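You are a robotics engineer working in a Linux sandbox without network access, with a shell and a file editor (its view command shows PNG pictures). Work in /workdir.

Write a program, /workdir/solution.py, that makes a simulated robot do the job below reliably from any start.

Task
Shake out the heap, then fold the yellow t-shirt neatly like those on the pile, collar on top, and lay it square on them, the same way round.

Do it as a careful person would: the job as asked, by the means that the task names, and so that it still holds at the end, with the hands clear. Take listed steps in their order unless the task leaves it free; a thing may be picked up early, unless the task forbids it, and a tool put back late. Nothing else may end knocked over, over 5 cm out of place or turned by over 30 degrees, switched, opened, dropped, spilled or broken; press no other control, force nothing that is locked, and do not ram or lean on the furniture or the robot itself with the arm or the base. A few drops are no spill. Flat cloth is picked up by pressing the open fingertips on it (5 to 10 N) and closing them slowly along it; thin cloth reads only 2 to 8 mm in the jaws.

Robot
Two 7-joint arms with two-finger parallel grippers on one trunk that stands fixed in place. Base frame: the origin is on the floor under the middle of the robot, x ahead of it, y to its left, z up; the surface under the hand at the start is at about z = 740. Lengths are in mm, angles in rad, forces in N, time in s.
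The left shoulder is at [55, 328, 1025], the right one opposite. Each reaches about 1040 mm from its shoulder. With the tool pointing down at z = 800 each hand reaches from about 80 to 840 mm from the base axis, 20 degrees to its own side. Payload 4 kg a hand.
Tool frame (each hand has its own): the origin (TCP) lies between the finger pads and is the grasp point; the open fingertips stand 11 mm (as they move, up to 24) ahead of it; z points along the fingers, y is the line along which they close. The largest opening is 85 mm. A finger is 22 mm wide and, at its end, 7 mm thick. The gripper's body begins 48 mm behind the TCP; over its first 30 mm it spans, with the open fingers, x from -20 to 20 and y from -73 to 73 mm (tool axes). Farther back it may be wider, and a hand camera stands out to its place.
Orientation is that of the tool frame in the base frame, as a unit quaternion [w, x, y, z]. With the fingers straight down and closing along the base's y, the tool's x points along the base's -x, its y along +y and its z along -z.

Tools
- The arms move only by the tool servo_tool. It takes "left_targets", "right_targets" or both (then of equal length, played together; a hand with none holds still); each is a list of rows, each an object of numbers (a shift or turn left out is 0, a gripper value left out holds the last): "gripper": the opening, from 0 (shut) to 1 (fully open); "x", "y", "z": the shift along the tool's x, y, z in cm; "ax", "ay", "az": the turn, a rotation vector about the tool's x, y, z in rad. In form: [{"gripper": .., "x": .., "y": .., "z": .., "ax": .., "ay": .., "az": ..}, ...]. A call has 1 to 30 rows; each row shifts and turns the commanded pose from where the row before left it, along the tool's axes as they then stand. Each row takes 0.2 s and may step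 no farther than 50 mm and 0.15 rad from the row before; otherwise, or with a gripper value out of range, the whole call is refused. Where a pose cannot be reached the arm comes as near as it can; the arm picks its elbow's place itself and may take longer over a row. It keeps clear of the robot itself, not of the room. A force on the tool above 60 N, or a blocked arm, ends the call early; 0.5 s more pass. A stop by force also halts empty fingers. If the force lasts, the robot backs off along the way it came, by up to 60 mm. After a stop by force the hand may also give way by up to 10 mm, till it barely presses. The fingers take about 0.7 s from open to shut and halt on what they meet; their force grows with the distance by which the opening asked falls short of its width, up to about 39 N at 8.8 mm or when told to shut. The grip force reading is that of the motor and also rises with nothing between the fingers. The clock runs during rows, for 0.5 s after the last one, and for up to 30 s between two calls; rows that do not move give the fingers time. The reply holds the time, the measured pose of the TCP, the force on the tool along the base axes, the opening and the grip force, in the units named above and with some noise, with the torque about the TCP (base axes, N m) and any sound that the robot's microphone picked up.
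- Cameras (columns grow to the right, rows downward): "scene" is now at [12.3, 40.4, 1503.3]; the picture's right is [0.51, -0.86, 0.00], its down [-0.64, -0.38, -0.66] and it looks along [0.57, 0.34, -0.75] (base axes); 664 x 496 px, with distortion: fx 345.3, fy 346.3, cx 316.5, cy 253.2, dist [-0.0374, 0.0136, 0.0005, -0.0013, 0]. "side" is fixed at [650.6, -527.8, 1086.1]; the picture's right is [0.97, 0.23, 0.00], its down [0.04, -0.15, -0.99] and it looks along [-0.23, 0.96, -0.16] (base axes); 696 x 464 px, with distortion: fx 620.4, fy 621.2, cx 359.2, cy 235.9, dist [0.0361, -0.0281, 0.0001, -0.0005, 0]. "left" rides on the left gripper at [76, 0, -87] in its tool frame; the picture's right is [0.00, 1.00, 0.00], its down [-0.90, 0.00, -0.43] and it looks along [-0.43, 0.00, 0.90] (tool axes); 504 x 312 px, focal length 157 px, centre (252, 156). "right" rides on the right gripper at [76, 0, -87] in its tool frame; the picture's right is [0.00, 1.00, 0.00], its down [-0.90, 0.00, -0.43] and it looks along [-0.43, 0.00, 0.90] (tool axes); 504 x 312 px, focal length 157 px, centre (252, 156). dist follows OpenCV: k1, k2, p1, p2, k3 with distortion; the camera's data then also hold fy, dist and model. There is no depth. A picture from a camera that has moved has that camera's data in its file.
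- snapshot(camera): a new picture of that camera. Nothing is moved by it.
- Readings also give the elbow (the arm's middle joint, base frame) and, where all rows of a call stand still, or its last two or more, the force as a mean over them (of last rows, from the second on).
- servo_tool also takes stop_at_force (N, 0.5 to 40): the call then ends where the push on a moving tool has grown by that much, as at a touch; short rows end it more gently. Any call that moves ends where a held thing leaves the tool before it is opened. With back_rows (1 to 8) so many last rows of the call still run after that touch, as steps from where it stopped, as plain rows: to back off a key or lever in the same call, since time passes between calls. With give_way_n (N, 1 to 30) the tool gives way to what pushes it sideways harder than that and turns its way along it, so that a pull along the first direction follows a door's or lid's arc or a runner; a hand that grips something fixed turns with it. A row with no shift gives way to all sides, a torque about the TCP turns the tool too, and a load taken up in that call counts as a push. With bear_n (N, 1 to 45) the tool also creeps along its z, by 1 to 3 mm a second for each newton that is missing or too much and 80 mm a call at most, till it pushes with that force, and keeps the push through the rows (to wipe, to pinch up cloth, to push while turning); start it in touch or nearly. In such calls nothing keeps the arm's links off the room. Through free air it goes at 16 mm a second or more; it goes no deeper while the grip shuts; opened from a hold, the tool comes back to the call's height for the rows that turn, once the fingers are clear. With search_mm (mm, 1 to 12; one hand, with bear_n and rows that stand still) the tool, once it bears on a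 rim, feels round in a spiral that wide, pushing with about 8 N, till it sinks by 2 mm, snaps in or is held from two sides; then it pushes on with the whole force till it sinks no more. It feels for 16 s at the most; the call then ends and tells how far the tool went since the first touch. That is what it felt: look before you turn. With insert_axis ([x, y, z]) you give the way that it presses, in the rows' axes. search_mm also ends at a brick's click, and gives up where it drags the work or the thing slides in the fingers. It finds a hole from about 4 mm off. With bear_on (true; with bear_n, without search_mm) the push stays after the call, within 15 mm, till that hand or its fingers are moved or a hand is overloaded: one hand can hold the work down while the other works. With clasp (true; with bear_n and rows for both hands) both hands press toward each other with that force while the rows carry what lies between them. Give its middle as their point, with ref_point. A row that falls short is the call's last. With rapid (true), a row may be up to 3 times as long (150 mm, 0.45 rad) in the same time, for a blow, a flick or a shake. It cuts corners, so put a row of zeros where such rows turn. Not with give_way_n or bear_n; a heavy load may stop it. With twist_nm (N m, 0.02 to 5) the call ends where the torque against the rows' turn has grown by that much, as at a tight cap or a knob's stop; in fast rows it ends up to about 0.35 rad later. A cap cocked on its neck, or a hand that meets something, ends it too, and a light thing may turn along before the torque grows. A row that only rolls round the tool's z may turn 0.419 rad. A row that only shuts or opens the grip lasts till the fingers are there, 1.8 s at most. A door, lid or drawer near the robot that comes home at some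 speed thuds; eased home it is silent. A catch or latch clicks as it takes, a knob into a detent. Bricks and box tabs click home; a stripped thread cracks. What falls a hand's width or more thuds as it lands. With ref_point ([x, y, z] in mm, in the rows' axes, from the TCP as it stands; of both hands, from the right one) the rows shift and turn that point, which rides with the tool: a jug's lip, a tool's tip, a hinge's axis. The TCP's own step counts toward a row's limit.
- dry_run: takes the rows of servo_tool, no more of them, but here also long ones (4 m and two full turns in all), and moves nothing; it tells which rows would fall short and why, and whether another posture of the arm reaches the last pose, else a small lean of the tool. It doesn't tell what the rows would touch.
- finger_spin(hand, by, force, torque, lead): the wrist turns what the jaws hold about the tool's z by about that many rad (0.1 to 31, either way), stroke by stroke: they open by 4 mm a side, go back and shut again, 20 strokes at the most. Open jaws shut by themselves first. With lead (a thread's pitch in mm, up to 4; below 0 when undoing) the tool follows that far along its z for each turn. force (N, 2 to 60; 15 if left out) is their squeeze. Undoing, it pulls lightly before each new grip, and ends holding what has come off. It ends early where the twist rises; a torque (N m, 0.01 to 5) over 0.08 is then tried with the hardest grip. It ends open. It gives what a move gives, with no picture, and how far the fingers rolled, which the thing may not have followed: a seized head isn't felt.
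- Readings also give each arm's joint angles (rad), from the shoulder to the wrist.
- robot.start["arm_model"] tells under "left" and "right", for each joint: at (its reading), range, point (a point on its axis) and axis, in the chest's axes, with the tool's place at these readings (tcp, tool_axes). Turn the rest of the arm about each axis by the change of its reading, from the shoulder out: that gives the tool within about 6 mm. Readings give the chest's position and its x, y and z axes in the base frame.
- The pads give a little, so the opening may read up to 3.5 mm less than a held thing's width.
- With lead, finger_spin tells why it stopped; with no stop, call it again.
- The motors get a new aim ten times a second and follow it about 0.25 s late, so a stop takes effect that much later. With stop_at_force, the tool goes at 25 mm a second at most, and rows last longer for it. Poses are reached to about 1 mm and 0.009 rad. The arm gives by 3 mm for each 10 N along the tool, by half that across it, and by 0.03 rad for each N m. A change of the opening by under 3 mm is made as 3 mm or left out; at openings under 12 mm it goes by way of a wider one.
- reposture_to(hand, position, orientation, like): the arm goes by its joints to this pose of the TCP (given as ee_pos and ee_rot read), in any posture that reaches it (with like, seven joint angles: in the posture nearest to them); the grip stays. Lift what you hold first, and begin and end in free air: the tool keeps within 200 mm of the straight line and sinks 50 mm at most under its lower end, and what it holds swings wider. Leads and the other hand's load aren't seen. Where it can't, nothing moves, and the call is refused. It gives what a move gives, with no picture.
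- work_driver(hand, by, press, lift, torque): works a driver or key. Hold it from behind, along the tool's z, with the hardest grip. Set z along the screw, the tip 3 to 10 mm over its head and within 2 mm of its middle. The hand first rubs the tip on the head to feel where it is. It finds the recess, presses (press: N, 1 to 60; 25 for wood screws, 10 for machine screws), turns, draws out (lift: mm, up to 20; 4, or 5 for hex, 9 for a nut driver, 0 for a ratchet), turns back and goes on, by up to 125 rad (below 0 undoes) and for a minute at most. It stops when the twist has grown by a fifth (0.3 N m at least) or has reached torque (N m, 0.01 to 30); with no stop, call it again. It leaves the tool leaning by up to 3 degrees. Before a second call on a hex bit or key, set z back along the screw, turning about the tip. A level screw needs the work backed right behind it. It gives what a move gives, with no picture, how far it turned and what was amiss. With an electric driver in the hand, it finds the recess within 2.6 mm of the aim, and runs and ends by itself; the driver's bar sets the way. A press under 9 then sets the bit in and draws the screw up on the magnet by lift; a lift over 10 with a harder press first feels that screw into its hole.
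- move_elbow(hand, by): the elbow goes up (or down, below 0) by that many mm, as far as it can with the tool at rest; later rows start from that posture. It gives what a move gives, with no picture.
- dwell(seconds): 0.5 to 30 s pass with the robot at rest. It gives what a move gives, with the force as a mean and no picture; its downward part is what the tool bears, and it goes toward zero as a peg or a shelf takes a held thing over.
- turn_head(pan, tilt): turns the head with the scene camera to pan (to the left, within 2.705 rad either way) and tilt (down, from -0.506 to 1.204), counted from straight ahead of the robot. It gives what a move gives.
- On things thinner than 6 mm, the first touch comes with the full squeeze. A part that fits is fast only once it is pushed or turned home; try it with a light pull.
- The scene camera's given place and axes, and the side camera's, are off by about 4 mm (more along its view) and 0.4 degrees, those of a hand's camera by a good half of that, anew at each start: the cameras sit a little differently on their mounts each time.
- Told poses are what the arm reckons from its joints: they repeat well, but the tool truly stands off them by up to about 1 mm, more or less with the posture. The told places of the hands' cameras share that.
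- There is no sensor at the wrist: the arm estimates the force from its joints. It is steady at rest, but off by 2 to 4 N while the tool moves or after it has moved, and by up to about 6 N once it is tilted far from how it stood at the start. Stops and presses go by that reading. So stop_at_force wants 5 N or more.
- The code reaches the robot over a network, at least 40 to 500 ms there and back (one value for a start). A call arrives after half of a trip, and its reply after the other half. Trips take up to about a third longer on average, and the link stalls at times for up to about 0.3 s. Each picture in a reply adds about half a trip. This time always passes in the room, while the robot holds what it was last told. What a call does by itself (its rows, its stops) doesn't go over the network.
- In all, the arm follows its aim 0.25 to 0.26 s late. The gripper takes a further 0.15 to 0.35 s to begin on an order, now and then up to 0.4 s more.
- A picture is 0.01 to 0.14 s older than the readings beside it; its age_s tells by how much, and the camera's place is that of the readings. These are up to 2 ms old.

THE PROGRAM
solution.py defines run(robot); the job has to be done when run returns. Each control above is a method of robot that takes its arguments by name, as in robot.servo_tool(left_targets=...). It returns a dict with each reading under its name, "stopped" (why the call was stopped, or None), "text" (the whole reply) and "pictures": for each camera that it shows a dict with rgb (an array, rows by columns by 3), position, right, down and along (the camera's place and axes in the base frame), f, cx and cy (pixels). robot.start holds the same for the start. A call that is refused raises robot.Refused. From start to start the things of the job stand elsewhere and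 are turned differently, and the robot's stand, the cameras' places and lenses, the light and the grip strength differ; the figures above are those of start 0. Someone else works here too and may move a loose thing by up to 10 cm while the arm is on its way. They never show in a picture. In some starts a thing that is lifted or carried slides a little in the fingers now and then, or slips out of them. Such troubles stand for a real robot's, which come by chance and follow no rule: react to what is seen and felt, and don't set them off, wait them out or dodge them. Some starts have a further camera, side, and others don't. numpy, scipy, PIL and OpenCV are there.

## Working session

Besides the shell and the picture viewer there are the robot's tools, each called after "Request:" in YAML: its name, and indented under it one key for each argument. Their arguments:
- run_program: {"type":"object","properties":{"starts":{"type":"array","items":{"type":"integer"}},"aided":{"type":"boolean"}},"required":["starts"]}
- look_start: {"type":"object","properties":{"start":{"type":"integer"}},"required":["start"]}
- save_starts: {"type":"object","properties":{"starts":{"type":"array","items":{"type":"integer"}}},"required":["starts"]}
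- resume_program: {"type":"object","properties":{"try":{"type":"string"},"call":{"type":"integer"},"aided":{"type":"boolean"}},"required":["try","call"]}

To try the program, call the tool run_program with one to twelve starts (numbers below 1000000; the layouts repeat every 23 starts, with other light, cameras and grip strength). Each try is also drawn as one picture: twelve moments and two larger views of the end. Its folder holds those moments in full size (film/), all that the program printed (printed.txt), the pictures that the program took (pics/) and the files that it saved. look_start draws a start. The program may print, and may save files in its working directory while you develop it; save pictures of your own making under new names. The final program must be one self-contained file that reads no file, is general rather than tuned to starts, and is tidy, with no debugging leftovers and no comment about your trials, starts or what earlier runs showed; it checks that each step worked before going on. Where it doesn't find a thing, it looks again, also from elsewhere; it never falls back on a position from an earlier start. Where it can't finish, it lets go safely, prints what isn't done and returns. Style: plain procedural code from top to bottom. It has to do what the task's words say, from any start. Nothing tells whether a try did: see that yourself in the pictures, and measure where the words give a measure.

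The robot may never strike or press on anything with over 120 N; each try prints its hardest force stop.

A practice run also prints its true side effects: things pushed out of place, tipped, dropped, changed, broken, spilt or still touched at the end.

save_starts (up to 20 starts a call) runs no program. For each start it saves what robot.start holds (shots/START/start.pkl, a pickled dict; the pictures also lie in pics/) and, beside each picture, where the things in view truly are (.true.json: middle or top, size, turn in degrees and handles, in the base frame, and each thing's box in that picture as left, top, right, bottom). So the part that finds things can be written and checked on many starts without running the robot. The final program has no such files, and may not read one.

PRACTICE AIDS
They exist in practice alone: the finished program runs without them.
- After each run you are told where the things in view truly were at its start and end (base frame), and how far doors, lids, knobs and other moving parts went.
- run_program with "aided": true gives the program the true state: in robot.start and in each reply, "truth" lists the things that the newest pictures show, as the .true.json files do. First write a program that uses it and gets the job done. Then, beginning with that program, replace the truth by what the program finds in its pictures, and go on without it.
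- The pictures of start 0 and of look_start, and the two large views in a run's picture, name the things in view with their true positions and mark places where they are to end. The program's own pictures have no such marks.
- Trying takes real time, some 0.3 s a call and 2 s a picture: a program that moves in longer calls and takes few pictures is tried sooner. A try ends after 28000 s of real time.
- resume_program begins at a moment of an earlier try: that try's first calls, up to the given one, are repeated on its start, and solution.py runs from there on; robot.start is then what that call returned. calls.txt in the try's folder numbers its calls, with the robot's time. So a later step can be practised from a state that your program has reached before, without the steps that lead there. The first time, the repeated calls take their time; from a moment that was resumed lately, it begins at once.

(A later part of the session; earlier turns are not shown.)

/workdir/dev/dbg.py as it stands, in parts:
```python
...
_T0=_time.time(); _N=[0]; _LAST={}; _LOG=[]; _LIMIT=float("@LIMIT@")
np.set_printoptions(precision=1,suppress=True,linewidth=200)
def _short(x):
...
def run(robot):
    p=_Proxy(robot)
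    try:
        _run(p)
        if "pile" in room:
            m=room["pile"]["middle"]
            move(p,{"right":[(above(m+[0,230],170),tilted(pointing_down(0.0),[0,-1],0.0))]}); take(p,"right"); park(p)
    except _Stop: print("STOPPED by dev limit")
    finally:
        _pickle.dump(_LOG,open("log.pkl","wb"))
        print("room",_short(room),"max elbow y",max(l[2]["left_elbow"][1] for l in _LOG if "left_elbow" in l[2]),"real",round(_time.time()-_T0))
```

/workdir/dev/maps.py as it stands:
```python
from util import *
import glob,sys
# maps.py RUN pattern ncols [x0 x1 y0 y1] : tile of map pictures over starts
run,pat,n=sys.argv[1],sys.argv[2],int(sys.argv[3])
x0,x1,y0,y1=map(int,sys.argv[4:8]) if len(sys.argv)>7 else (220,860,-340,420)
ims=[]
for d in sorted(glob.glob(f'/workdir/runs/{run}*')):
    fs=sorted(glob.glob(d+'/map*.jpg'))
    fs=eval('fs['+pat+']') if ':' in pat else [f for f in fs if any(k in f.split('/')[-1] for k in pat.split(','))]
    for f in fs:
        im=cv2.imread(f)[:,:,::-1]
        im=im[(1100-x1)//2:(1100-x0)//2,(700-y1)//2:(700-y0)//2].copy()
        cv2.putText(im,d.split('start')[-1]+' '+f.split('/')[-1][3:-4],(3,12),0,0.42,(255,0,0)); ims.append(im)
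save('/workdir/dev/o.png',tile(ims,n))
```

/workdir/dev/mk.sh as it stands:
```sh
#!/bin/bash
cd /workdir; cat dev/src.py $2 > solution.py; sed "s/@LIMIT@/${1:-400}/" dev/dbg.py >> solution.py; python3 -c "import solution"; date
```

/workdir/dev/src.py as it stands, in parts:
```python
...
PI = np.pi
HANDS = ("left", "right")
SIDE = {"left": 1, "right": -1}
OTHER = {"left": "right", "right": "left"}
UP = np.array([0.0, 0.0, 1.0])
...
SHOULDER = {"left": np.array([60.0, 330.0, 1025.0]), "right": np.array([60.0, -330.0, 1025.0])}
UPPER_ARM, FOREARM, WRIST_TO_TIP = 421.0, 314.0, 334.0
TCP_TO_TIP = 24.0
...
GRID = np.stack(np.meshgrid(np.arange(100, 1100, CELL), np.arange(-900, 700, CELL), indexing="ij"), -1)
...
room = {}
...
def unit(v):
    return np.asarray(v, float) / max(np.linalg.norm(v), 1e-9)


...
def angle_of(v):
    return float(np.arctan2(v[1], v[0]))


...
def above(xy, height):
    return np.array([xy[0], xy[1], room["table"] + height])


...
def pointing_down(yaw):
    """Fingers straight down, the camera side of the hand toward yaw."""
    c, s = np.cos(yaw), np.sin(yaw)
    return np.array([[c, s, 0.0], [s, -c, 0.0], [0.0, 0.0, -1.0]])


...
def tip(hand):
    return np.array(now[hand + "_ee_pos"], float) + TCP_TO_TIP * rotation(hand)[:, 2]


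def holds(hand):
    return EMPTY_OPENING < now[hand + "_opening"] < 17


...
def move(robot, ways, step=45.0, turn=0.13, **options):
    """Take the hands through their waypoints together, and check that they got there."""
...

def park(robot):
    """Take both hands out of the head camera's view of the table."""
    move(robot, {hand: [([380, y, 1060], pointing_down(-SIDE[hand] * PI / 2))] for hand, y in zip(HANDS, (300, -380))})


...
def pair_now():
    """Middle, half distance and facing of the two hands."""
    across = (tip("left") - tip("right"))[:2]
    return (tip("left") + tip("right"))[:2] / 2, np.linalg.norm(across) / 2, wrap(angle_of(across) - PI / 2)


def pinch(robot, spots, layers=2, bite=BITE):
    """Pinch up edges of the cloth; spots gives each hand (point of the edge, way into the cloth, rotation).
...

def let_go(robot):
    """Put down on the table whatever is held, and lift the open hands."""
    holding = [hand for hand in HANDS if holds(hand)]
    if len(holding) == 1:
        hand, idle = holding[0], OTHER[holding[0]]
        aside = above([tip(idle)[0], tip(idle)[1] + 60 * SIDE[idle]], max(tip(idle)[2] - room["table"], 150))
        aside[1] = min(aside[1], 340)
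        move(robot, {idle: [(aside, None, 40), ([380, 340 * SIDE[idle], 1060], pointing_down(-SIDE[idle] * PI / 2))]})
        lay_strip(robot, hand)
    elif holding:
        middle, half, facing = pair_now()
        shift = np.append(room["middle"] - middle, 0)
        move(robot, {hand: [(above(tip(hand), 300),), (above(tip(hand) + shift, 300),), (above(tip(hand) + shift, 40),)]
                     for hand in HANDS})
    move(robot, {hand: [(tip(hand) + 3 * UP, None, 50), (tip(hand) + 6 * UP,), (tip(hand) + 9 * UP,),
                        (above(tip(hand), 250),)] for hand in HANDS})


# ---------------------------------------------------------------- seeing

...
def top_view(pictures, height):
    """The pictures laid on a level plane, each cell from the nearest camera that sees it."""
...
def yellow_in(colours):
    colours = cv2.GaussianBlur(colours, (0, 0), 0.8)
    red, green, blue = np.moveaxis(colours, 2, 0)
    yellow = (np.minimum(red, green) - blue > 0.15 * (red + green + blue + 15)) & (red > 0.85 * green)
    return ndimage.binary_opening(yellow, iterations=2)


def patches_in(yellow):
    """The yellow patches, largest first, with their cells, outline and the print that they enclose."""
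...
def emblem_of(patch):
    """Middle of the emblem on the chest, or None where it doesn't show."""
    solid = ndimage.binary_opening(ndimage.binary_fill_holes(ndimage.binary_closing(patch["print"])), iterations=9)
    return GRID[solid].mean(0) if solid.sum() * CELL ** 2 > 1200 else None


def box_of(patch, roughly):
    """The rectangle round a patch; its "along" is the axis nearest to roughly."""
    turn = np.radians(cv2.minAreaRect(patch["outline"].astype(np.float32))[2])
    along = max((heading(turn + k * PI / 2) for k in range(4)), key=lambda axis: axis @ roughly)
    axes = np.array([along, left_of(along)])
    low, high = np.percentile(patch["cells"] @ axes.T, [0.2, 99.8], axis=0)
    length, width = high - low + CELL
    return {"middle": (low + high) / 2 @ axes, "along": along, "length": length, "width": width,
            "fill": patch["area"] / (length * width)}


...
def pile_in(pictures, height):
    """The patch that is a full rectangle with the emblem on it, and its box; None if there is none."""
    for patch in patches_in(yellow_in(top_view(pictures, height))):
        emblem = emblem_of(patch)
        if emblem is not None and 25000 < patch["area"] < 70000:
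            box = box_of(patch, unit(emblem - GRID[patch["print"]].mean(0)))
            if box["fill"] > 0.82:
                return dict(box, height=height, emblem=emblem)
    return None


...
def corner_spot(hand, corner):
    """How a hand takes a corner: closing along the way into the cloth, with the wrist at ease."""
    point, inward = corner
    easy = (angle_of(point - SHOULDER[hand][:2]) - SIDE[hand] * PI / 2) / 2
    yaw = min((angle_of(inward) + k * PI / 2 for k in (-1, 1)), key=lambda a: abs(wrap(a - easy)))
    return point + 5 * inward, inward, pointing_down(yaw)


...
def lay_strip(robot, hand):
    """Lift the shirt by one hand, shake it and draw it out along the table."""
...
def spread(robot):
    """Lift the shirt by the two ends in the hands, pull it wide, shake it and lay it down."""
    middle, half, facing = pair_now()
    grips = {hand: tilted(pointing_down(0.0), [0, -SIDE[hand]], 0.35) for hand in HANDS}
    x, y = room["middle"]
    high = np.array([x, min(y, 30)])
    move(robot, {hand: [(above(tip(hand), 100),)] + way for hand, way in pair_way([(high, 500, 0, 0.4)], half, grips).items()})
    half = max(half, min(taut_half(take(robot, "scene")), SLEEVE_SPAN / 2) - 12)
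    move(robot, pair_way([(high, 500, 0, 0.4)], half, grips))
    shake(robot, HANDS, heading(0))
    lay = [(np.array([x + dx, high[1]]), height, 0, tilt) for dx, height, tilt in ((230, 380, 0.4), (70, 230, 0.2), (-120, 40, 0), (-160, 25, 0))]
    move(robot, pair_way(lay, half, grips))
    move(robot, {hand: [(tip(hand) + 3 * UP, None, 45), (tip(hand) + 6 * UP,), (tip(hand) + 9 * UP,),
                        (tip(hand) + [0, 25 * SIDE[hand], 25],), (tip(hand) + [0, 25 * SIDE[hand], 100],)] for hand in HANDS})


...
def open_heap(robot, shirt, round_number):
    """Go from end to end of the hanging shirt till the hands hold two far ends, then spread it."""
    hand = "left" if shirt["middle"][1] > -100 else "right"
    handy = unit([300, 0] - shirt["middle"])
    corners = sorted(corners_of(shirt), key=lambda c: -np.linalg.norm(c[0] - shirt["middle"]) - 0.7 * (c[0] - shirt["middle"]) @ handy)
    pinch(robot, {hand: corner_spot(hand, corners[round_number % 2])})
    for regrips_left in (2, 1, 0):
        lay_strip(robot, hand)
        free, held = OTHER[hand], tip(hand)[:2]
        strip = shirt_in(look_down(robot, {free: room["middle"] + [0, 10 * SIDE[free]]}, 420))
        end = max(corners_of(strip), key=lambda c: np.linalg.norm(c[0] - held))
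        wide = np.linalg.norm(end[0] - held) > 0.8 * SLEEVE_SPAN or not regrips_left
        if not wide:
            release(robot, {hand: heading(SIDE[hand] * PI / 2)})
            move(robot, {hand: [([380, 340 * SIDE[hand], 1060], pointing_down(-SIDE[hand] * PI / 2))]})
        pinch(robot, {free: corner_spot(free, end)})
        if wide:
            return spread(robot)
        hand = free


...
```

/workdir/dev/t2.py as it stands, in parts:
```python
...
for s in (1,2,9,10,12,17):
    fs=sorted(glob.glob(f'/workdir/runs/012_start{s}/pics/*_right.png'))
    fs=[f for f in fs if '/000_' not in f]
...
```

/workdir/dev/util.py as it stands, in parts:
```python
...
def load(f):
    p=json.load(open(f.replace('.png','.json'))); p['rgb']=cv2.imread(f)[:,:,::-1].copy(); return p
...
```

View /workdir/dev/o.png

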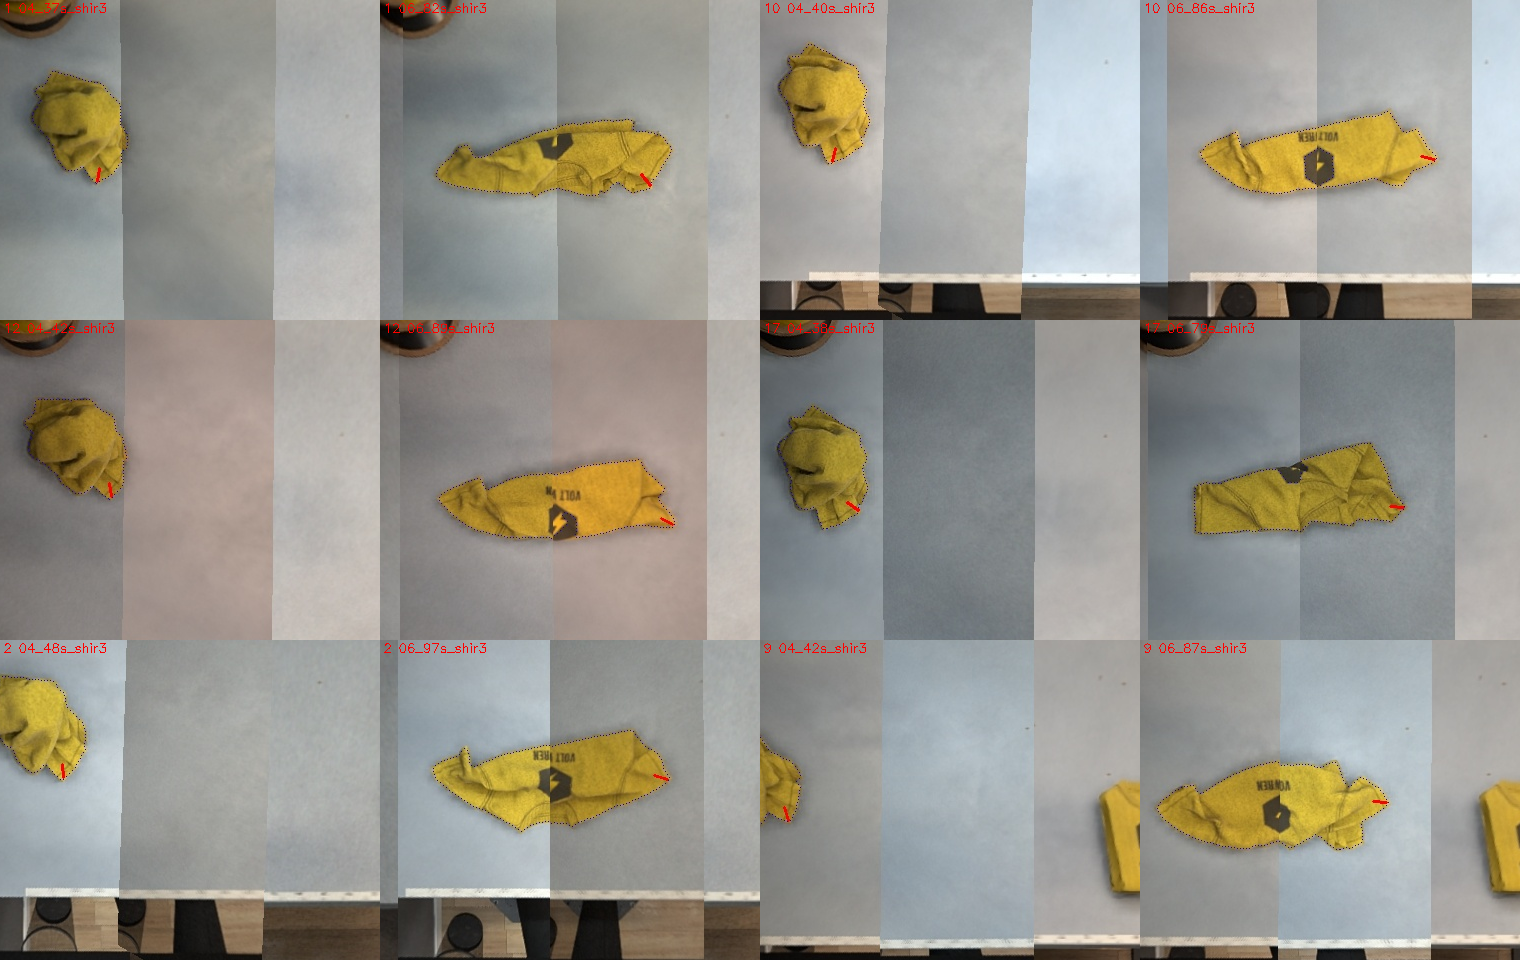

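```bash
cd /workdir/dev; python3 - <<'E'
s=open('src.py').read()
def rep(a,b,n=1):
    global s
    assert s.count(a)>=1,a
    s=s.replace(a,b)
rep('''def park(robot):
    """Take both hands out of the head camera's view of the table."""
    move(robot, {hand: [([380, y, 1060], pointing_down(-SIDE[hand] * PI / 2))] for hand, y in zip(HANDS, (300, -380))})
''','''def park(robot, hands=HANDS):
    """Take hands out of each other's way and out of the head camera's view of the table."""
    move(robot, {hand: [(PARKING[hand], pointing_down(-SIDE[hand] * PI / 2))] for hand in hands})
''')
rep('''UPPER_ARM, FOREARM''','''PARKING = {"left": np.array([380.0, 320.0, 1060.0]), "right": np.array([380.0, -380.0, 1060.0])}
UPPER_ARM, FOREARM''')
rep('''    for patch in patches_in(yellow_in(top_view(pictures, height))):
        emblem = emblem_of(patch)
        if emblem is not None and 25000 < patch["area"] < 70000:
            box = box_of(patch, unit(emblem - GRID[patch["print"]].mean(0)))
            if box["fill"] > 0.82:
                return dict(box, height=height, emblem=emblem)
    return None
''','''    colours = top_view(pictures, height)
    for patch in patches_in(yellow_in(colours)):
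        emblem = emblem_of(patch)
        if emblem is not None and 25000 < patch["area"] < 70000:
            box = box_of(patch, -lettering_side(colours, patch, emblem))
            if box["fill"] > 0.82:
                return dict(box, height=height, emblem=emblem)
    return None
''')
rep('''def box_of(patch, roughly):''','''def lettering_side(colours, patch, emblem):
    """The way from the emblem to the dark lettering under it."""
    red = colours[..., 0]
    dark = np.maximum(1 - red / np.maximum(ndimage.grey_closing(red, size=9), 1) - 0.15, 0)
    distance = np.linalg.norm(GRID - emblem, axis=2)
    ring = (distance > 50) & (distance < 78) & ndimage.binary_erosion(patch["mask"], iterations=4)
    return unit(dark[ring] ** 2 @ (GRID[ring] - emblem))


def box_of(patch, roughly):''')
rep('''    hand = "left" if shirt["middle"][1] > -100 else "right"
    handy''','''    handy''')
rep('''    pinch(robot, {hand: corner_spot(hand, corners[round_number % 2])})
''','''    first = corners[round_number % 2]
    hand = "left" if first[0][1] > 0 else "right"
    park(robot, [OTHER[hand]])
    pinch(robot, {hand: corner_spot(hand, first)})
''')
rep('''            move(robot, {hand: [([380, 340 * SIDE[hand], 1060], pointing_down(-SIDE[hand] * PI / 2))]})
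''','''            park(robot, [hand])
''')
a=s.index('def let_go(robot):'); b=s.index('# ---------------------------------------------------------------- seeing')
s=s[:a]+'''def withdraw(robot, hands):
    """Open hands, lift them away from each other and park them."""
    ways = {}
    for hand in hands:
        here, away = tip(hand), np.append(unit((tip(hand) - tip(OTHER[hand]))[:2]), 0)
        clear = above(here + 35 * away, max(here[2] - room["table"], 150))
        ways[hand] = [(here + 3 * UP, None, 45), (here + 6 * UP,), (here + 9 * UP,), (here + 25 * (UP + away),), (clear,)]
    move(robot, ways)
    park(robot, hands)


def let_go(robot):
    """Put down on the table whatever is held, and park the open hands."""
    holding = [hand for hand in HANDS if holds(hand)]
    if len(holding) == 1:
        withdraw(robot, [OTHER[holding[0]]])
        lay_strip(robot, holding[0])
    elif holding:
        shift = np.append(room["middle"] - pair_now()[0], 0)
        move(robot, {hand: [(above(tip(hand), 300),), (above(tip(hand) + shift, 300),), (above(tip(hand) + shift, 40),)]
                     for hand in HANDS})
    withdraw(robot, HANDS)


'''+s[b:]
rep('''    move(robot, {hand: [(tip(hand) + 3 * UP, None, 45), (tip(hand) + 6 * UP,), (tip(hand) + 9 * UP,),
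                        (tip(hand) + [0, 25 * SIDE[hand], 25],), (tip(hand) + [0, 25 * SIDE[hand], 100],)] for hand in HANDS})
''','''    withdraw(robot, HANDS)
''')
open('src.py','w').write(s)

d=open('dbg.py').read()
d=d.replace('''np.set_printoptions''','''import builtins as _b, traceback as _tb
def print(*a):
    with open("dbg.txt","a") as f: _b.print(*a,file=f)
np.set_printoptions''')
d=d.replace('''    except _Stop: print("STOPPED by dev limit")
''','''    except _Stop: print("STOPPED by dev limit")
    except Exception: print(_tb.format_exc())
''')
open('dbg.py','w').write(d)
E
cat > t3.py <<'E'
from util import *
import glob, src as S
S.room['table']=740
for s in (1,2,9,10,12,17):
    fs=sorted(glob.glob(f'/workdir/runs/012_start{s}/pics/*_right.png'))
    fs=[f for f in fs if '/000_' not in f]
    for f in fs[:2]+[sorted(glob.glob(f'/workdir/runs/012_start{s}/pics/*_scene.png'))[2]]:
        p=load(f)
        if 'right' in f: p['rgb']=p['rgb'][:165]
        c=S.top_view([p],34.)
        for pa in S.patches_in(S.yellow_in(c)):
            e=S.emblem_of(pa)
            if e is not None: print(s,f[-13:],np.degrees(S.angle_of(-S.lettering_side(c,pa,e))).round(),e.round())
E
python3 t3.py; ./mk.sh 300
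```

```text
1 015_right.png -7.0 [ 394. -506.]
1 017_right.png -10.0 [ 393. -505.]
1 013_scene.png -9.0 [ 390. -510.]
2 016_right.png -4.0 [ 581. -464.]
2 019_right.png 1.0 [ 581. -464.]
2 014_scene.png 4.0 [ 584. -461.]
9 015_right.png 10.0 [ 440. -350.]
9 017_right.png 12.0 [ 442. -349.]
9 013_scene.png 13.0 [ 453. -361.]
10 015_right.png 14.0 [ 559. -521.]
10 018_right.png 13.0 [ 556. -520.]
10 013_scene.png 19.0 [ 561. -524.]
12 015_right.png 23.0 [ 437. -500.]
12 018_right.png 25.0 [ 438. -500.]
12 013_scene.png 30.0 [ 442. -494.]
17 015_right.png -11.0 [ 394. -475.]
17 017_right.png -13.0 [ 395. -476.]
17 013_scene.png -12.0 [ 392. -478.]
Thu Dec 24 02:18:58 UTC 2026
```

Request:
run_program:
  starts: [0,1,2,3,4,5,6,7,9,10,12,17]
  aided: true

```text
start 0: the program ran to its end; ended at 187 s after 79 calls; force stops 0; side effects: none; picture: runs/013_start0/film.png
truly, at the start (base frame, mm): yellow t-shirt middle [628.0, 331.0, 772.0], its own corners (two of the hem, then the upper outer ends) [[628.0, 410.0, 741.0], [632.0, 337.0, 741.0], [527.0, 286.0, 741.0], [708.0, 382.0, 741.0]], the middle of its top edge [601.0, 248.0, 745.0], 20% lying open
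truly, at the end (base frame, mm): yellow t-shirt middle [519.0, -7.0, 768.0], its own corners (two of the hem, then the upper outer ends) [[480.0, -36.0, 741.0], [562.0, -46.0, 743.0], [474.0, 26.0, 765.0], [589.0, -28.0, 767.0]], the middle of its top edge [498.0, -17.0, 742.0], 17% lying open; folded yellow t-shirt middle [501.0, -443.0, 771.0], turned -91.0 degrees; folded yellow t-shirt middle [511.0, -441.0, 750.0], turned -94.0 degrees

start 1: the program ran to its end; ended at 176 s after 77 calls; force stops 0; side effects: tee is still touched; picture: runs/013_start1/film.png
truly, at the start (base frame, mm): yellow t-shirt middle [614.0, 257.0, 772.0], its own corners (two of the hem, then the upper outer ends) [[620.0, 336.0, 741.0], [618.0, 263.0, 741.0], [509.0, 221.0, 741.0], [698.0, 300.0, 741.0]], the middle of its top edge [580.0, 177.0, 745.0], 21% lying open
truly, at the end (base frame, mm): yellow t-shirt middle [550.0, -187.0, 944.0], its own corners (two of the hem, then the upper outer ends) [[491.0, -190.0, 816.0], [587.0, -202.0, 847.0], [538.0, -177.0, 924.0], [557.0, -185.0, 880.0]], the middle of its top edge [578.0, -170.0, 835.0], 11% lying open; folded yellow t-shirt middle [401.0, -510.0, 771.0], turned -103.0 degrees; folded yellow t-shirt middle [410.0, -510.0, 750.0], turned -106.0 degrees

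start 2: the program ran to its end; ended at 302 s after 103 calls; force stops 0; side effects: tee is still touched; picture: runs/013_start2/film.png
truly, at the start (base frame, mm): yellow t-shirt middle [691.0, 346.0, 772.0], its own corners (two of the hem, then the upper outer ends) [[685.0, 425.0, 741.0], [695.0, 353.0, 741.0], [594.0, 294.0, 741.0], [767.0, 403.0, 741.0]], the middle of its top edge [671.0, 262.0, 745.0], 20% lying open
truly, at the end (base frame, mm): yellow t-shirt middle [599.0, 22.0, 1134.0], its own corners (two of the hem, then the upper outer ends) [[595.0, -219.0, 1239.0], [629.0, -34.0, 1014.0], [607.0, 211.0, 1201.0], [648.0, -52.0, 957.0]], the middle of its top edge [569.0, 163.0, 1080.0], 22% lying open

start 3: the program ran to its end; ended at 182 s after 80 calls; force stops 0; side effects: tee is still touched; picture: runs/013_start3/film.png
truly, at the start (base frame, mm): yellow t-shirt middle [593.0, 250.0, 772.0], its own corners (two of the hem, then the upper outer ends) [[611.0, 327.0, 741.0], [598.0, 255.0, 741.0], [485.0, 229.0, 741.0], [682.0, 281.0, 741.0]], the middle of its top edge [548.0, 175.0, 745.0], 21% lying open
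truly, at the end (base frame, mm): yellow t-shirt middle [540.0, -191.0, 955.0], its own corners (two of the hem, then the upper outer ends) [[492.0, -199.0, 827.0], [581.0, -197.0, 849.0], [507.0, -174.0, 931.0], [556.0, -186.0, 909.0]], the middle of its top edge [564.0, -168.0, 838.0], 9% lying open; folded yellow t-shirt middle [409.0, -478.0, 771.0], turned -73.0 degrees; folded yellow t-shirt middle [418.0, -466.0, 750.0], turned -76.0 degrees

start 4: the program ran to its end; ended at 301 s after 108 calls; force stops 0; side effects: tee is still touched; picture: runs/013_start4/film.png
truly, at the start (base frame, mm): yellow t-shirt middle [671.0, 347.0, 772.0], its own corners (two of the hem, then the upper outer ends) [[670.0, 426.0, 741.0], [675.0, 353.0, 741.0], [571.0, 301.0, 741.0], [750.0, 398.0, 741.0]], the middle of its top edge [645.0, 264.0, 745.0], 21% lying open
truly, at the end (base frame, mm): yellow t-shirt middle [522.0, -115.0, 1132.0], its own corners (two of the hem, then the upper outer ends) [[572.0, -135.0, 897.0], [503.0, -102.0, 1050.0], [506.0, -78.0, 1379.0], [500.0, -198.0, 956.0]], the middle of its top edge [427.0, -113.0, 1190.0], 13% lying open

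start 5: the program ran to its end; ended at 207 s after 81 calls; force stops 0; side effects: none; picture: runs/013_start5/film.png
truly, at the start (base frame, mm): yellow t-shirt middle [621.0, 262.0, 772.0], its own corners (two of the hem, then the upper outer ends) [[611.0, 340.0, 741.0], [624.0, 269.0, 741.0], [525.0, 206.0, 741.0], [694.0, 321.0, 741.0]], the middle of its top edge [603.0, 177.0, 745.0], 20% lying open
truly, at the end (base frame, mm): yellow t-shirt middle [383.0, -499.0, 796.0], its own corners (two of the hem, then the upper outer ends) [[495.0, -488.0, 791.0], [475.0, -556.0, 789.0], [415.0, -459.0, 808.0], [384.0, -543.0, 790.0]], the middle of its top edge [492.0, -545.0, 789.0], 25% lying open; folded yellow t-shirt middle [396.0, -504.0, 771.0], turned -103.0 degrees; folded yellow t-shirt middle [406.0, -505.0, 750.0], turned -106.0 degrees

start 6: the program ran to its end; ended at 206 s after 81 calls; force stops 0; side effects: none; picture: runs/013_start6/film.png
truly, at the start (base frame, mm): yellow t-shirt middle [676.0, 380.0, 772.0], its own corners (two of the hem, then the upper outer ends) [[683.0, 459.0, 741.0], [680.0, 386.0, 741.0], [571.0, 346.0, 741.0], [760.0, 422.0, 741.0]], the middle of its top edge [641.0, 300.0, 745.0], 21% lying open
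truly, at the end (base frame, mm): yellow t-shirt middle [494.0, -439.0, 796.0], its own corners (two of the hem, then the upper outer ends) [[593.0, -430.0, 783.0], [573.0, -523.0, 789.0], [547.0, -415.0, 808.0], [514.0, -482.0, 788.0]], the middle of its top edge [598.0, -475.0, 790.0], 27% lying open; folded yellow t-shirt middle [496.0, -443.0, 771.0], turned -112.0 degrees; folded yellow t-shirt middle [505.0, -439.0, 750.0], turned -115.0 degrees

start 7: the program ran to its end; ended at 303 s after 102 calls; force stops 0; side effects: tee is still touched; picture: runs/013_start7/film.png
truly, at the start (base frame, mm): yellow t-shirt middle [614.0, 305.0, 772.0], its own corners (two of the hem, then the upper outer ends) [[642.0, 379.0, 741.0], [620.0, 310.0, 741.0], [504.0, 299.0, 741.0], [707.0, 325.0, 741.0]], the middle of its top edge [560.0, 237.0, 745.0], 20% lying open
truly, at the end (base frame, mm): yellow t-shirt middle [511.0, 38.0, 751.0], its own corners (two of the hem, then the upper outer ends) [[553.0, -191.0, 742.0], [472.0, -21.0, 749.0], [504.0, 289.0, 770.0], [424.0, -137.0, 741.0]], the middle of its top edge [420.0, 77.0, 742.0], 47% lying open; black filament spool middle [930.0, 405.0, 770.0], turned -65.0 degrees; yellow filament spool middle [930.0, 401.0, 830.0], turned -105.0 degrees

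start 9: the program ran to its end; ended at 221 s after 86 calls; force stops 0; side effects: none; picture: runs/013_start9/film.png
truly, at the start (base frame, mm): yellow t-shirt middle [585.0, 441.0, 772.0], its own corners (two of the hem, then the upper outer ends) [[554.0, 515.0, 741.0], [586.0, 449.0, 741.0], [508.0, 362.0, 741.0], [639.0, 519.0, 741.0]], the middle of its top edge [591.0, 355.0, 745.0], 20% lying open
truly, at the end (base frame, mm): yellow t-shirt middle [442.0, -343.0, 796.0], its own corners (two of the hem, then the upper outer ends) [[514.0, -284.0, 783.0], [534.0, -371.0, 800.0], [466.0, -321.0, 799.0], [480.0, -352.0, 792.0]], the middle of its top edge [558.0, -318.0, 783.0], 28% lying open; folded yellow t-shirt middle [444.0, -355.0, 771.0], turned -80.0 degrees; folded yellow t-shirt middle [455.0, -344.0, 750.0], turned -83.0 degrees

start 10: the program ran to its end; ended at 300 s after 107 calls; force stops 0; side effects: none; picture: runs/013_start10/film.png
truly, at the start (base frame, mm): yellow t-shirt middle [658.0, 287.0, 772.0], its own corners (two of the hem, then the upper outer ends) [[681.0, 363.0, 741.0], [663.0, 292.0, 741.0], [548.0, 275.0, 741.0], [749.0, 312.0, 741.0]], the middle of its top edge [607.0, 216.0, 745.0], 20% lying open
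truly, at the end (base frame, mm): yellow t-shirt middle [490.0, 7.0, 746.0], its own corners (two of the hem, then the upper outer ends) [[686.0, 179.0, 748.0], [693.0, -139.0, 744.0], [392.0, -232.0, 749.0], [407.0, 239.0, 751.0]], the middle of its top edge [495.0, -4.0, 746.0], 72% lying open; folded yellow t-shirt middle [564.0, -521.0, 771.0], turned -80.0 degrees; folded yellow t-shirt middle [575.0, -509.0, 750.0], turned -83.0 degrees

start 12: the program ran to its end; ended at 303 s after 103 calls; force stops 0; side effects: tee is still touched; picture: runs/013_start12/film.png
truly, at the start (base frame, mm): yellow t-shirt middle [613.0, 267.0, 772.0], its own corners (two of the hem, then the upper outer ends) [[599.0, 345.0, 741.0], [615.0, 274.0, 741.0], [521.0, 206.0, 741.0], [682.0, 331.0, 741.0]], the middle of its top edge [600.0, 181.0, 745.0], 21% lying open
truly, at the end (base frame, mm): yellow t-shirt middle [516.0, 2.0, 1076.0], its own corners (two of the hem, then the upper outer ends) [[508.0, -151.0, 1277.0], [506.0, 142.0, 1288.0], [497.0, 156.0, 962.0], [494.0, -165.0, 942.0]], the middle of its top edge [501.0, -6.0, 878.0], 14% lying open

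start 17: the program ran to its end; ended at 296 s after 121 calls; force stops 0; side effects: tee is still touched; picture: runs/013_start17/film.png
truly, at the start (base frame, mm): yellow t-shirt middle [570.0, 289.0, 772.0], its own corners (two of the hem, then the upper outer ends) [[599.0, 363.0, 741.0], [576.0, 294.0, 741.0], [460.0, 285.0, 741.0], [663.0, 308.0, 741.0]], the middle of its top edge [515.0, 223.0, 745.0], 20% lying open
truly, at the end (base frame, mm): yellow t-shirt middle [549.0, -191.0, 959.0], its own corners (two of the hem, then the upper outer ends) [[503.0, -196.0, 836.0], [603.0, -204.0, 851.0], [503.0, -172.0, 926.0], [606.0, -201.0, 955.0]], the middle of its top edge [571.0, -172.0, 843.0], 9% lying open; folded yellow t-shirt middle [400.0, -480.0, 771.0], turned -107.0 degrees; folded yellow t-shirt middle [409.0, -478.0, 750.0], turned -110.0 degrees
```

```bash
cd /workdir/runs; cat > ../dev/sum.sh <<'E'
#!/bin/bash
# compact per-start story
cd /workdir/runs
for d in $(ls -d $1_start* | sort -V); do echo "== $d"; grep -E "^\[|Setback|^ +!|Error|Not done|Done|not done" $d/dbg.txt | grep -v "pinch\|learn_room\|as much as was asked" | sed -E 's/^\[([0-9]+)s [0-9]+r #([0-9]+)\] ([a-z_]+).*/\3@\1#\2/; s/^ +//; s/out of reach, approached as far as the arm can/OOR/; s/; the commanded pose is now the measured one//' | cut -c1-${2:-170} | tr '\n' ' '; echo; done
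E
chmod +x ../dev/sum.sh; ../dev/sum.sh 013; tail -qn1 013*/dbg.txt | sed 's/.*max elbow/max elbow/'
```

```text
== 013_start0
open_heap@38#20 lay_strip@47#23 spread@73#30 lay_by_hem@94#42 fold_side@121#51 fold_side@135#58 fold_in_half@148#65 lay_on_pile@168#73 ! 76 servo_tool ['left hand OOR: row 7 (row 7: the arm would meet the other arm; short by 28.0 mm and 0.0 rad)'] Setback: the left hand fell short of its goal let_go@177#76 ! 79 servo_tool ['the left upper arm leant on something, up to 26 N', 'stops so far: 1', 'stopped in row 12 (left hand): the arm was blocked (upper arm on something outsi raise Setback(f"the {hand} hand fell short of its goal") <run_path>.Setback: the left hand fell short of its goal raise Setback(now["stopped"]) <run_path>.Setback: stopped in row 12 (left hand): the arm was blocked (upper arm on something outside) 
== 013_start1
open_heap@39#20 lay_strip@47#23 spread@71#30 lay_by_hem@92#42 fold_side@118#51 fold_side@132#58 fold_in_half@145#65 lay_on_pile@164#73 ! 76 servo_tool ['left hand OOR: row 8 (row 8: the arm would meet the other arm; short by 31.0 mm and 0.0 rad)'] Setback: the left hand fell short of its goal let_go@174#76 ! 77 servo_tool ['left hand OOR: row 2 (row 2: the arm would meet the other arm; short by 27.0 mm and 0.0 rad)'] raise Setback(f"the {hand} hand fell short of its goal") <run_path>.Setback: the left hand fell short of its goal raise Setback(f"the {hand} hand fell short of its goal") <run_path>.Setback: the left hand fell short of its goal 
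== 013_start2
open_heap@48#20 lay_strip@59#23 spread@87#30 lay_by_hem@114#42 fold_side@147#51 fold_side@163#58 fold_in_half@179#65 Setback: the folded shirt is not the size of those on the pile let_go@205#73 open_heap@217#80 lay_strip@230#83 lay_strip@264#92 spread@291#99 
== 013_start3
open_heap@43#23 lay_strip@51#26 spread@77#33 lay_by_hem@99#45 fold_side@125#54 fold_side@139#61 fold_in_half@152#68 lay_on_pile@170#76 ! 79 servo_tool ['left hand OOR: row 8 (row 8: the arm would meet the other arm; short by 31.0 mm and 0.0 rad)'] Setback: the left hand fell short of its goal let_go@179#79 ! 80 servo_tool ['left hand OOR: row 2 (row 2: the arm would meet the other arm; short by 27.0 mm and 0.0 rad)'] raise Setback(f"the {hand} hand fell short of its goal") <run_path>.Setback: the left hand fell short of its goal raise Setback(f"the {hand} hand fell short of its goal") <run_path>.Setback: the left hand fell short of its goal 
== 013_start4
open_heap@45#20 lay_strip@55#23 spread@82#30 lay_by_hem@107#42 lay_by_hem@137#51 fold_side@169#60 fold_side@187#67 Setback: a side fold is not straight let_go@204#74 open_heap@215#81 lay_strip@226#84 spread@254#91 open_heap@280#103 lay_strip@289#106 
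== 013_start5
open_heap@42#20 lay_strip@51#23 spread@78#30 lay_by_hem@102#42 fold_side@129#51 fold_side@144#58 fold_in_half@158#65 lay_on_pile@178#73 ! 79 servo_tool ['left hand OOR: row 5 (row 5: the arm would meet the other arm; short by 20.0 mm and 0.0 rad)'] Setback: the left hand fell short of its goal let_go@198#79 ! 81 servo_tool ['right hand OOR: row 27 (row 27: joint 6, 7 at its end (1 is at the shoulder); short by 5.0 mm and 0.052 rad)'] raise Setback(f"the {hand} hand fell short of its goal") <run_path>.Setback: the left hand fell short of its goal raise Setback(f"the {hand} hand fell short of its goal") <run_path>.Setback: the left hand fell short of its goal 
== 013_start6
open_heap@42#20 lay_strip@51#23 spread@77#30 lay_by_hem@100#42 fold_side@129#51 fold_side@144#58 fold_in_half@158#65 lay_on_pile@179#73 check_pile@198#79 ! 80 servo_tool ['right hand OOR: row 21 (row 21: joint 6, 7 at its end (1 is at the shoulder); short by 4.0 mm and 0.052 rad)'] Setback: the left hand fell short of its goal let_go@204#80 ! 81 servo_tool ['right hand OOR: row 3 (row 3: joint 6, 7 at its end (1 is at the shoulder); short by 4.0 mm and 0.0 rad)'] raise Setback(f"the {hand} hand fell short of its goal") <run_path>.Setback: the left hand fell short of its goal raise Setback(f"the {hand} hand fell short of its goal") <run_path>.Setback: the left hand fell short of its goal 
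== 013_start7
open_heap@44#20 lay_strip@55#23 lay_strip@88#32 spread@114#39 open_heap@141#51 lay_strip@150#54 spread@178#61 open_heap@205#73 lay_strip@215#76 spread@244#83 open_heap@270#95 lay_strip@282#98 
== 013_start9
open_heap@43#20 lay_strip@52#23 spread@80#30 lay_by_hem@106#42 fold_side@134#51 fold_side@149#58 fold_in_half@162#65 lay_on_pile@184#73 ! 76 servo_tool ['left hand OOR: row 8 (row 8: the arm would meet the other arm; short by 16.0 mm and 0.0 rad)'] check_pile@205#79 
== 013_start10
open_heap@41#20 lay_strip@50#23 spread@78#30 lay_by_hem@100#42 lay_by_hem@128#51 lay_by_hem@158#60 open_heap@189#69 lay_strip@198#72 spread@225#79 open_heap@248#91 lay_strip@257#94 spread@285#101 
== 013_start12
open_heap@41#20 lay_strip@51#23 spread@76#30 lay_by_hem@101#42 lay_by_hem@130#51 lay_by_hem@163#60 open_heap@194#69 lay_strip@204#72 spread@232#79 lay_by_hem@257#91 lay_by_hem@290#100 
== 013_start17
open_heap@37#20 lay_strip@45#23 spread@72#30 open_heap@94#42 lay_strip@102#45 spread@127#52 open_heap@149#64 lay_strip@158#67 spread@185#74 lay_by_hem@207#86 fold_side@236#95 fold_side@250#102 fold_in_half@264#109 lay_on_pile@283#117 ! 120 servo_tool ['left hand OOR: row 8 (row 8: the arm would meet the other arm; short by 30.0 mm and 0.0 rad)'] Setback: the left hand fell short of its goal let_go@292#120 ! 121 servo_tool ['left hand OOR: row 2 (row 2: the arm would meet the other arm; short by 17.0 mm and 0.0 rad)'] raise Setback(f"the {hand} hand fell short of its goal") <run_path>.Setback: the left hand fell short of its goal raise Setback(f"the {hand} hand fell short of its goal") <run_path>.Setback: the left hand fell short of its goal 
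max elbow y 468.0 real 1717
max elbow y 334.0 real 1591
max elbow y 368.0 real 2327
max elbow y 335.9 real 2242
max elbow y 387.1 real 2393
max elbow y 420.0 real 2287
max elbow y 334.1 real 1575
max elbow y 354.0 real 2306
max elbow y 334.1 real 1917
max elbow y 340.9 real 1870
max elbow y 388.1 real 2344
max elbow y 346.0 real 1919
```

View /workdir/runs/013_start6/film.png

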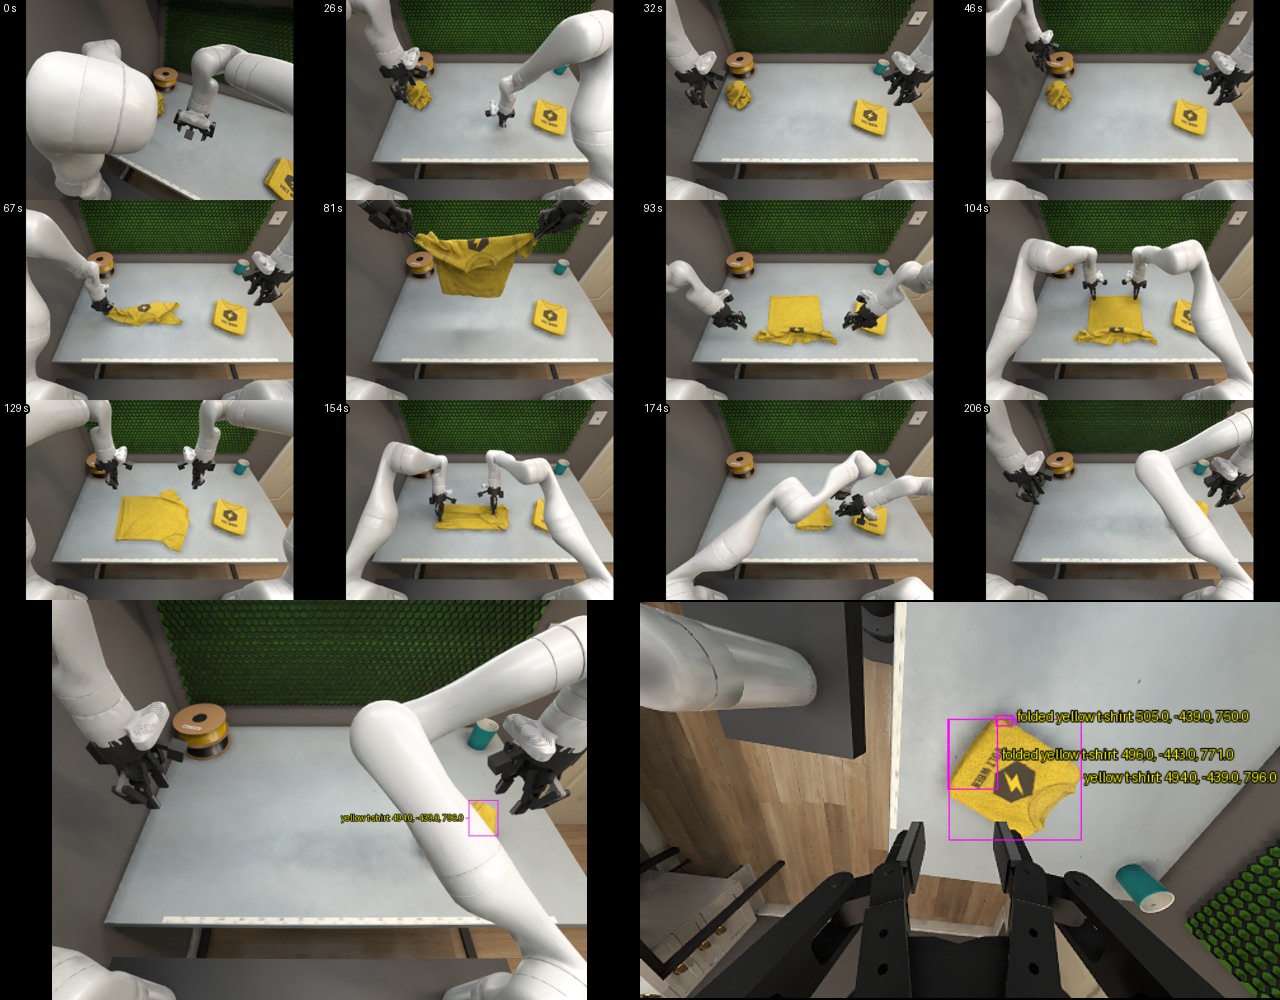

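```bash
cd /workdir/dev; python3 maps.py 013 map07 4; cp o.png o2.png; python3 maps.py 013 map08 4; cat ../runs/013_start6/dbg.txt | cut -c1-220
```

```text
[19s 12r #3] learn_room []
      truth {'own_corners': [[683, 459, 741], [680, 386, 741], [571, 346, 741], [760, 422, 741]], 'neck': [641, 300, 745], 'top_z': 851, 'lies_open': 0.21}
     table_edge -> 236.00
      ! 7 servo_tool ["stopped in row 7 (right hand): the force on the tool changed by as much as was asked; the commanded pose now lies on the row's line, as far along as the tool got"]
     box_of -> {middle:[ 493.1 -453.2], along:<-25.5>, length:222.81, width:184.85, fill:0.95}
     pile_in -> {middle:[ 493.1 -453.2], along:<-25.5>, length:222.81, width:184.85, fill:0.95, height:30.00, emblem:[ 498.4 -458.4]}
     box_of -> {middle:[ 499.9 -448.5], along:<-24.7>, length:212.05, width:178.04, fill:0.95}
     pile_in -> {middle:[ 499.9 -448.5], along:<-24.7>, length:212.05, width:178.04, fill:0.95, height:34.00, emblem:[ 496.4 -445.5]}
     shirt_in -> patch(area=32496,mid=[683.7 376.9])
     shirt_in -> patch(area=28724,mid=[667.9 383.8])
     hem_of -> None
[42s 41r #20] open_heap [patch(area=28724,mid=[667.9 383.8]), 0]
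[46s 44r #21] pinch [{left:[[555.  349.5], <-5.9>, arr]}]
      {'left': (3.1, 4.9)}
[51s 101r #23] lay_strip [left]
      truth {'own_corners': [[470, -165, 743], [546, -25, 772], [515, 277, 768], [591, -159, 751]], 'neck': [464, 41, 751], 'top_z': 781, 'lies_open': 0.38}
     shirt_in -> patch(area=35312,mid=[525.7 -15.6])
[70s 292r #28] pinch [{right:[[ 595.7 -151.6], <117.5>, arr]}]
      {'right': (3.9, 12.7)}
[77s 360r #30] spread []
      truth {'own_corners': [[537, -136, 913], [524, 168, 938], [513, 196, 1242], [498, -215, 1240]], 'neck': [473, -20, 1142], 'top_z': 1255, 'lies_open': 0.23}
     taut_half -> 212.67
      truth {'own_corners': [[678, -159, 744], [668, 160, 751], [369, 207, 757], [334, -225, 752]], 'neck': [348, -6, 742], 'top_z': 785, 'lies_open': 0.77}
     shirt_in -> patch(area=110480,mid=[492.3  -7.1])
     shirt_in -> patch(area=114716,mid=[498.   1.])
     hem_of -> {middle:[671.   0.], up:<-178.9>, half:156.03}
     flat_frame -> None
[100s 518r #42] lay_by_hem [patch(area=114716,mid=[498.   1.]), {middle:[671.   0.], up:<-178.9>, half:156.03}]
[100s 518r #42] pinch [{left:[[668.3 140. ], <-178.9>, arr], right:[[ 673.7 -140. ], <-178.9>, arr]}]
      {'left': (2.3, 36.5), 'right': (2.3, 37.0)}
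      truth {'own_corners': [[353, 212, 756], [668, 219, 749], [729, -137, 743], [309, -132, 760]], 'neck': [512, -208, 742], 'top_z': 772, 'lies_open': 0.94}
     shirt_in -> patch(area=140944,mid=[510.9   6.9])
     hem_of -> {middle:[508. 217.], up:<-90.4>, half:156.00}
     flat_frame -> {origin:[510.9 222. ], up:<-90.8>, half:156.82, length:437.35, collar:10.28, sleeves:214.10}
[129s 745r #51] fold_side [patch(area=140944,mid=[510.9   6.9]), {origin:[510.9 222. ], up:<-90.8>, half:156.82, length:437.35, collar:10.28, sleeves:214.10}, 1]
[129s 745r #51] pinch [{left:[[664.  195.8], <179.2>, arr], right:[[ 725.9 -103.3], <179.2>, arr]}]
      {'left': (3.1, 15.3), 'right': (2.9, 37.2)}
      truth {'own_corners': [[360, 216, 756], [540, 217, 758], [464, -117, 765], [309, -131, 760]], 'neck': [513, -207, 742], 'top_z': 774, 'lies_open': 0.72}
     shirt_in -> patch(area=104532,mid=[470.3  11. ])
[144s 962r #58] fold_side [patch(area=104532,mid=[470.3  11. ]), {origin:[510.9 222. ], up:<-90.8>, half:156.82, length:437.35, collar:10.28, sleeves:214.10}, -1]
[144s 962r #58] pinch [{left:[[359.9 200.6], <-0.8>, arr], right:[[ 302.  -107.2], <-0.8>, arr]}]
      {'left': (2.9, 9.9), 'right': (3.6, 36.9)}
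      truth {'own_corners': [[499, 218, 754], [533, 218, 756], [468, -113, 760], [556, -127, 768]], 'neck': [507, -205, 742], 'top_z': 777, 'lies_open': 0.51}
     shirt_in -> patch(area=72308,mid=[506.3  13.2])
[158s 1193r #65] fold_in_half [patch(area=72308,mid=[506.3  13.2]), {origin:[510.9 222. ], up:<-90.8>, half:156.82, length:437.35, collar:10.28, sleeves:214.10}]
     box_of -> {middle:[506.2   9.8], along:<-89.2>, length:430.67, width:177.07, fill:0.95}
[158s 1193r #65] pinch [{left:[[559.8 224. ], <-89.2>, arr], right:[[446.8 224. ], <-89.2>, arr]}]
      {'left': (3.6, 36.7), 'right': (3.1, 37.3)}
      truth {'own_corners': [[504, -222, 748], [539, -215, 744], [464, -110, 752], [555, -126, 764]], 'neck': [506, -201, 742], 'top_z': 777, 'lies_open': 0.27}
     shirt_in -> patch(area=38324,mid=[ 509.9 -111.1])
     box_of -> {middle:[ 510.1 -113.1], along:<-88.5>, length:218.01, width:186.97, fill:0.94}
[179s 1406r #73] lay_on_pile [patch(area=38324,mid=[ 509.9 -111.1]), {origin:[510.9 222. ], up:<-90.8>, half:156.82, length:437.35, collar:10.28, sleeves:214.10}]
     box_of -> {middle:[ 510.1 -113.1], along:<-88.5>, length:218.01, width:186.97, fill:0.94}
[179s 1406r #73] pinch [{left:[[443.8  -7.2], <-88.5>, arr], right:[[570.8  -3.9], <-88.5>, arr]}]
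      {'left': (7.3, 31.8), 'right': (6.5, 25.1)}
[198s 1857r #79] check_pile []
      ! 80 servo_tool ['right hand out of reach, approached as far as the arm can: row 21 (row 21: joint 6, 7 at its end (1 is at the shoulder); short by 4.0 mm and 0.052 rad)']
Setback: the left hand fell short of its goal
[204s 1868r #80] let_go []
      ! 81 servo_tool ['right hand out of reach, approached as far as the arm can: row 3 (row 3: joint 6, 7 at its end (1 is at the shoulder); short by 4.0 mm and 0.0 rad)']
Traceback (most recent call last):
  File "solution.py", line 769, in run
    check_pile(robot)
    ~~~~~~~~~~^^^^^^^
  File "solution.py", line 804, in g
    r=f(*a,**k)
  File "solution.py", line 750, in check_pile
    park(robot)
    ~~~~^^^^^^^
  File "solution.py", line 214, in park
    move(robot, {hand: [(PARKING[hand], pointing_down(-SIDE[hand] * PI / 2))] for hand in hands})
    ~~~~^^^^^^^^^^^^^^^^^^^^^^^^^^^^^^^^^^^^^^^^^^^^^^^^^^^^^^^^^^^^^^^^^^^^^^^^^^^^^^^^^^^^^^^^^
  File "solution.py", line 200, in move
    raise Setback(f"the {hand} hand fell short of its goal")
<run_path>.Setback: the left hand fell short of its goal

During handling of the above exception, another exception occurred:

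Traceback (most recent call last):
  File "solution.py", line 838, in run
    _run(p)
    ~~~~^^^
  File "solution.py", line 773, in run
    let_go(robot)
    ~~~~~~^^^^^^^
  File "solution.py", line 804, in g
    r=f(*a,**k)
  File "solution.py", line 299, in let_go
    withdraw(robot, HANDS)
    ~~~~~~~~^^^^^^^^^^^^^^
  File "solution.py", line 285, in withdraw
    move(robot, ways)
    ~~~~^^^^^^^^^^^^^
  File "solution.py", line 200, in move
    raise Setback(f"the {hand} hand fell short of its goal")
<run_path>.Setback: the left hand fell short of its goal

room {table:740.00, pile:{middle:[ 499.9 -448.5], along:<-24.7>, length:212.05, width:178.04, fill:0.95, height:34.00, emblem:[ 496.4 -445.5]}, middle:[510.   0.]} max elbow y 340.9 real 1870
```

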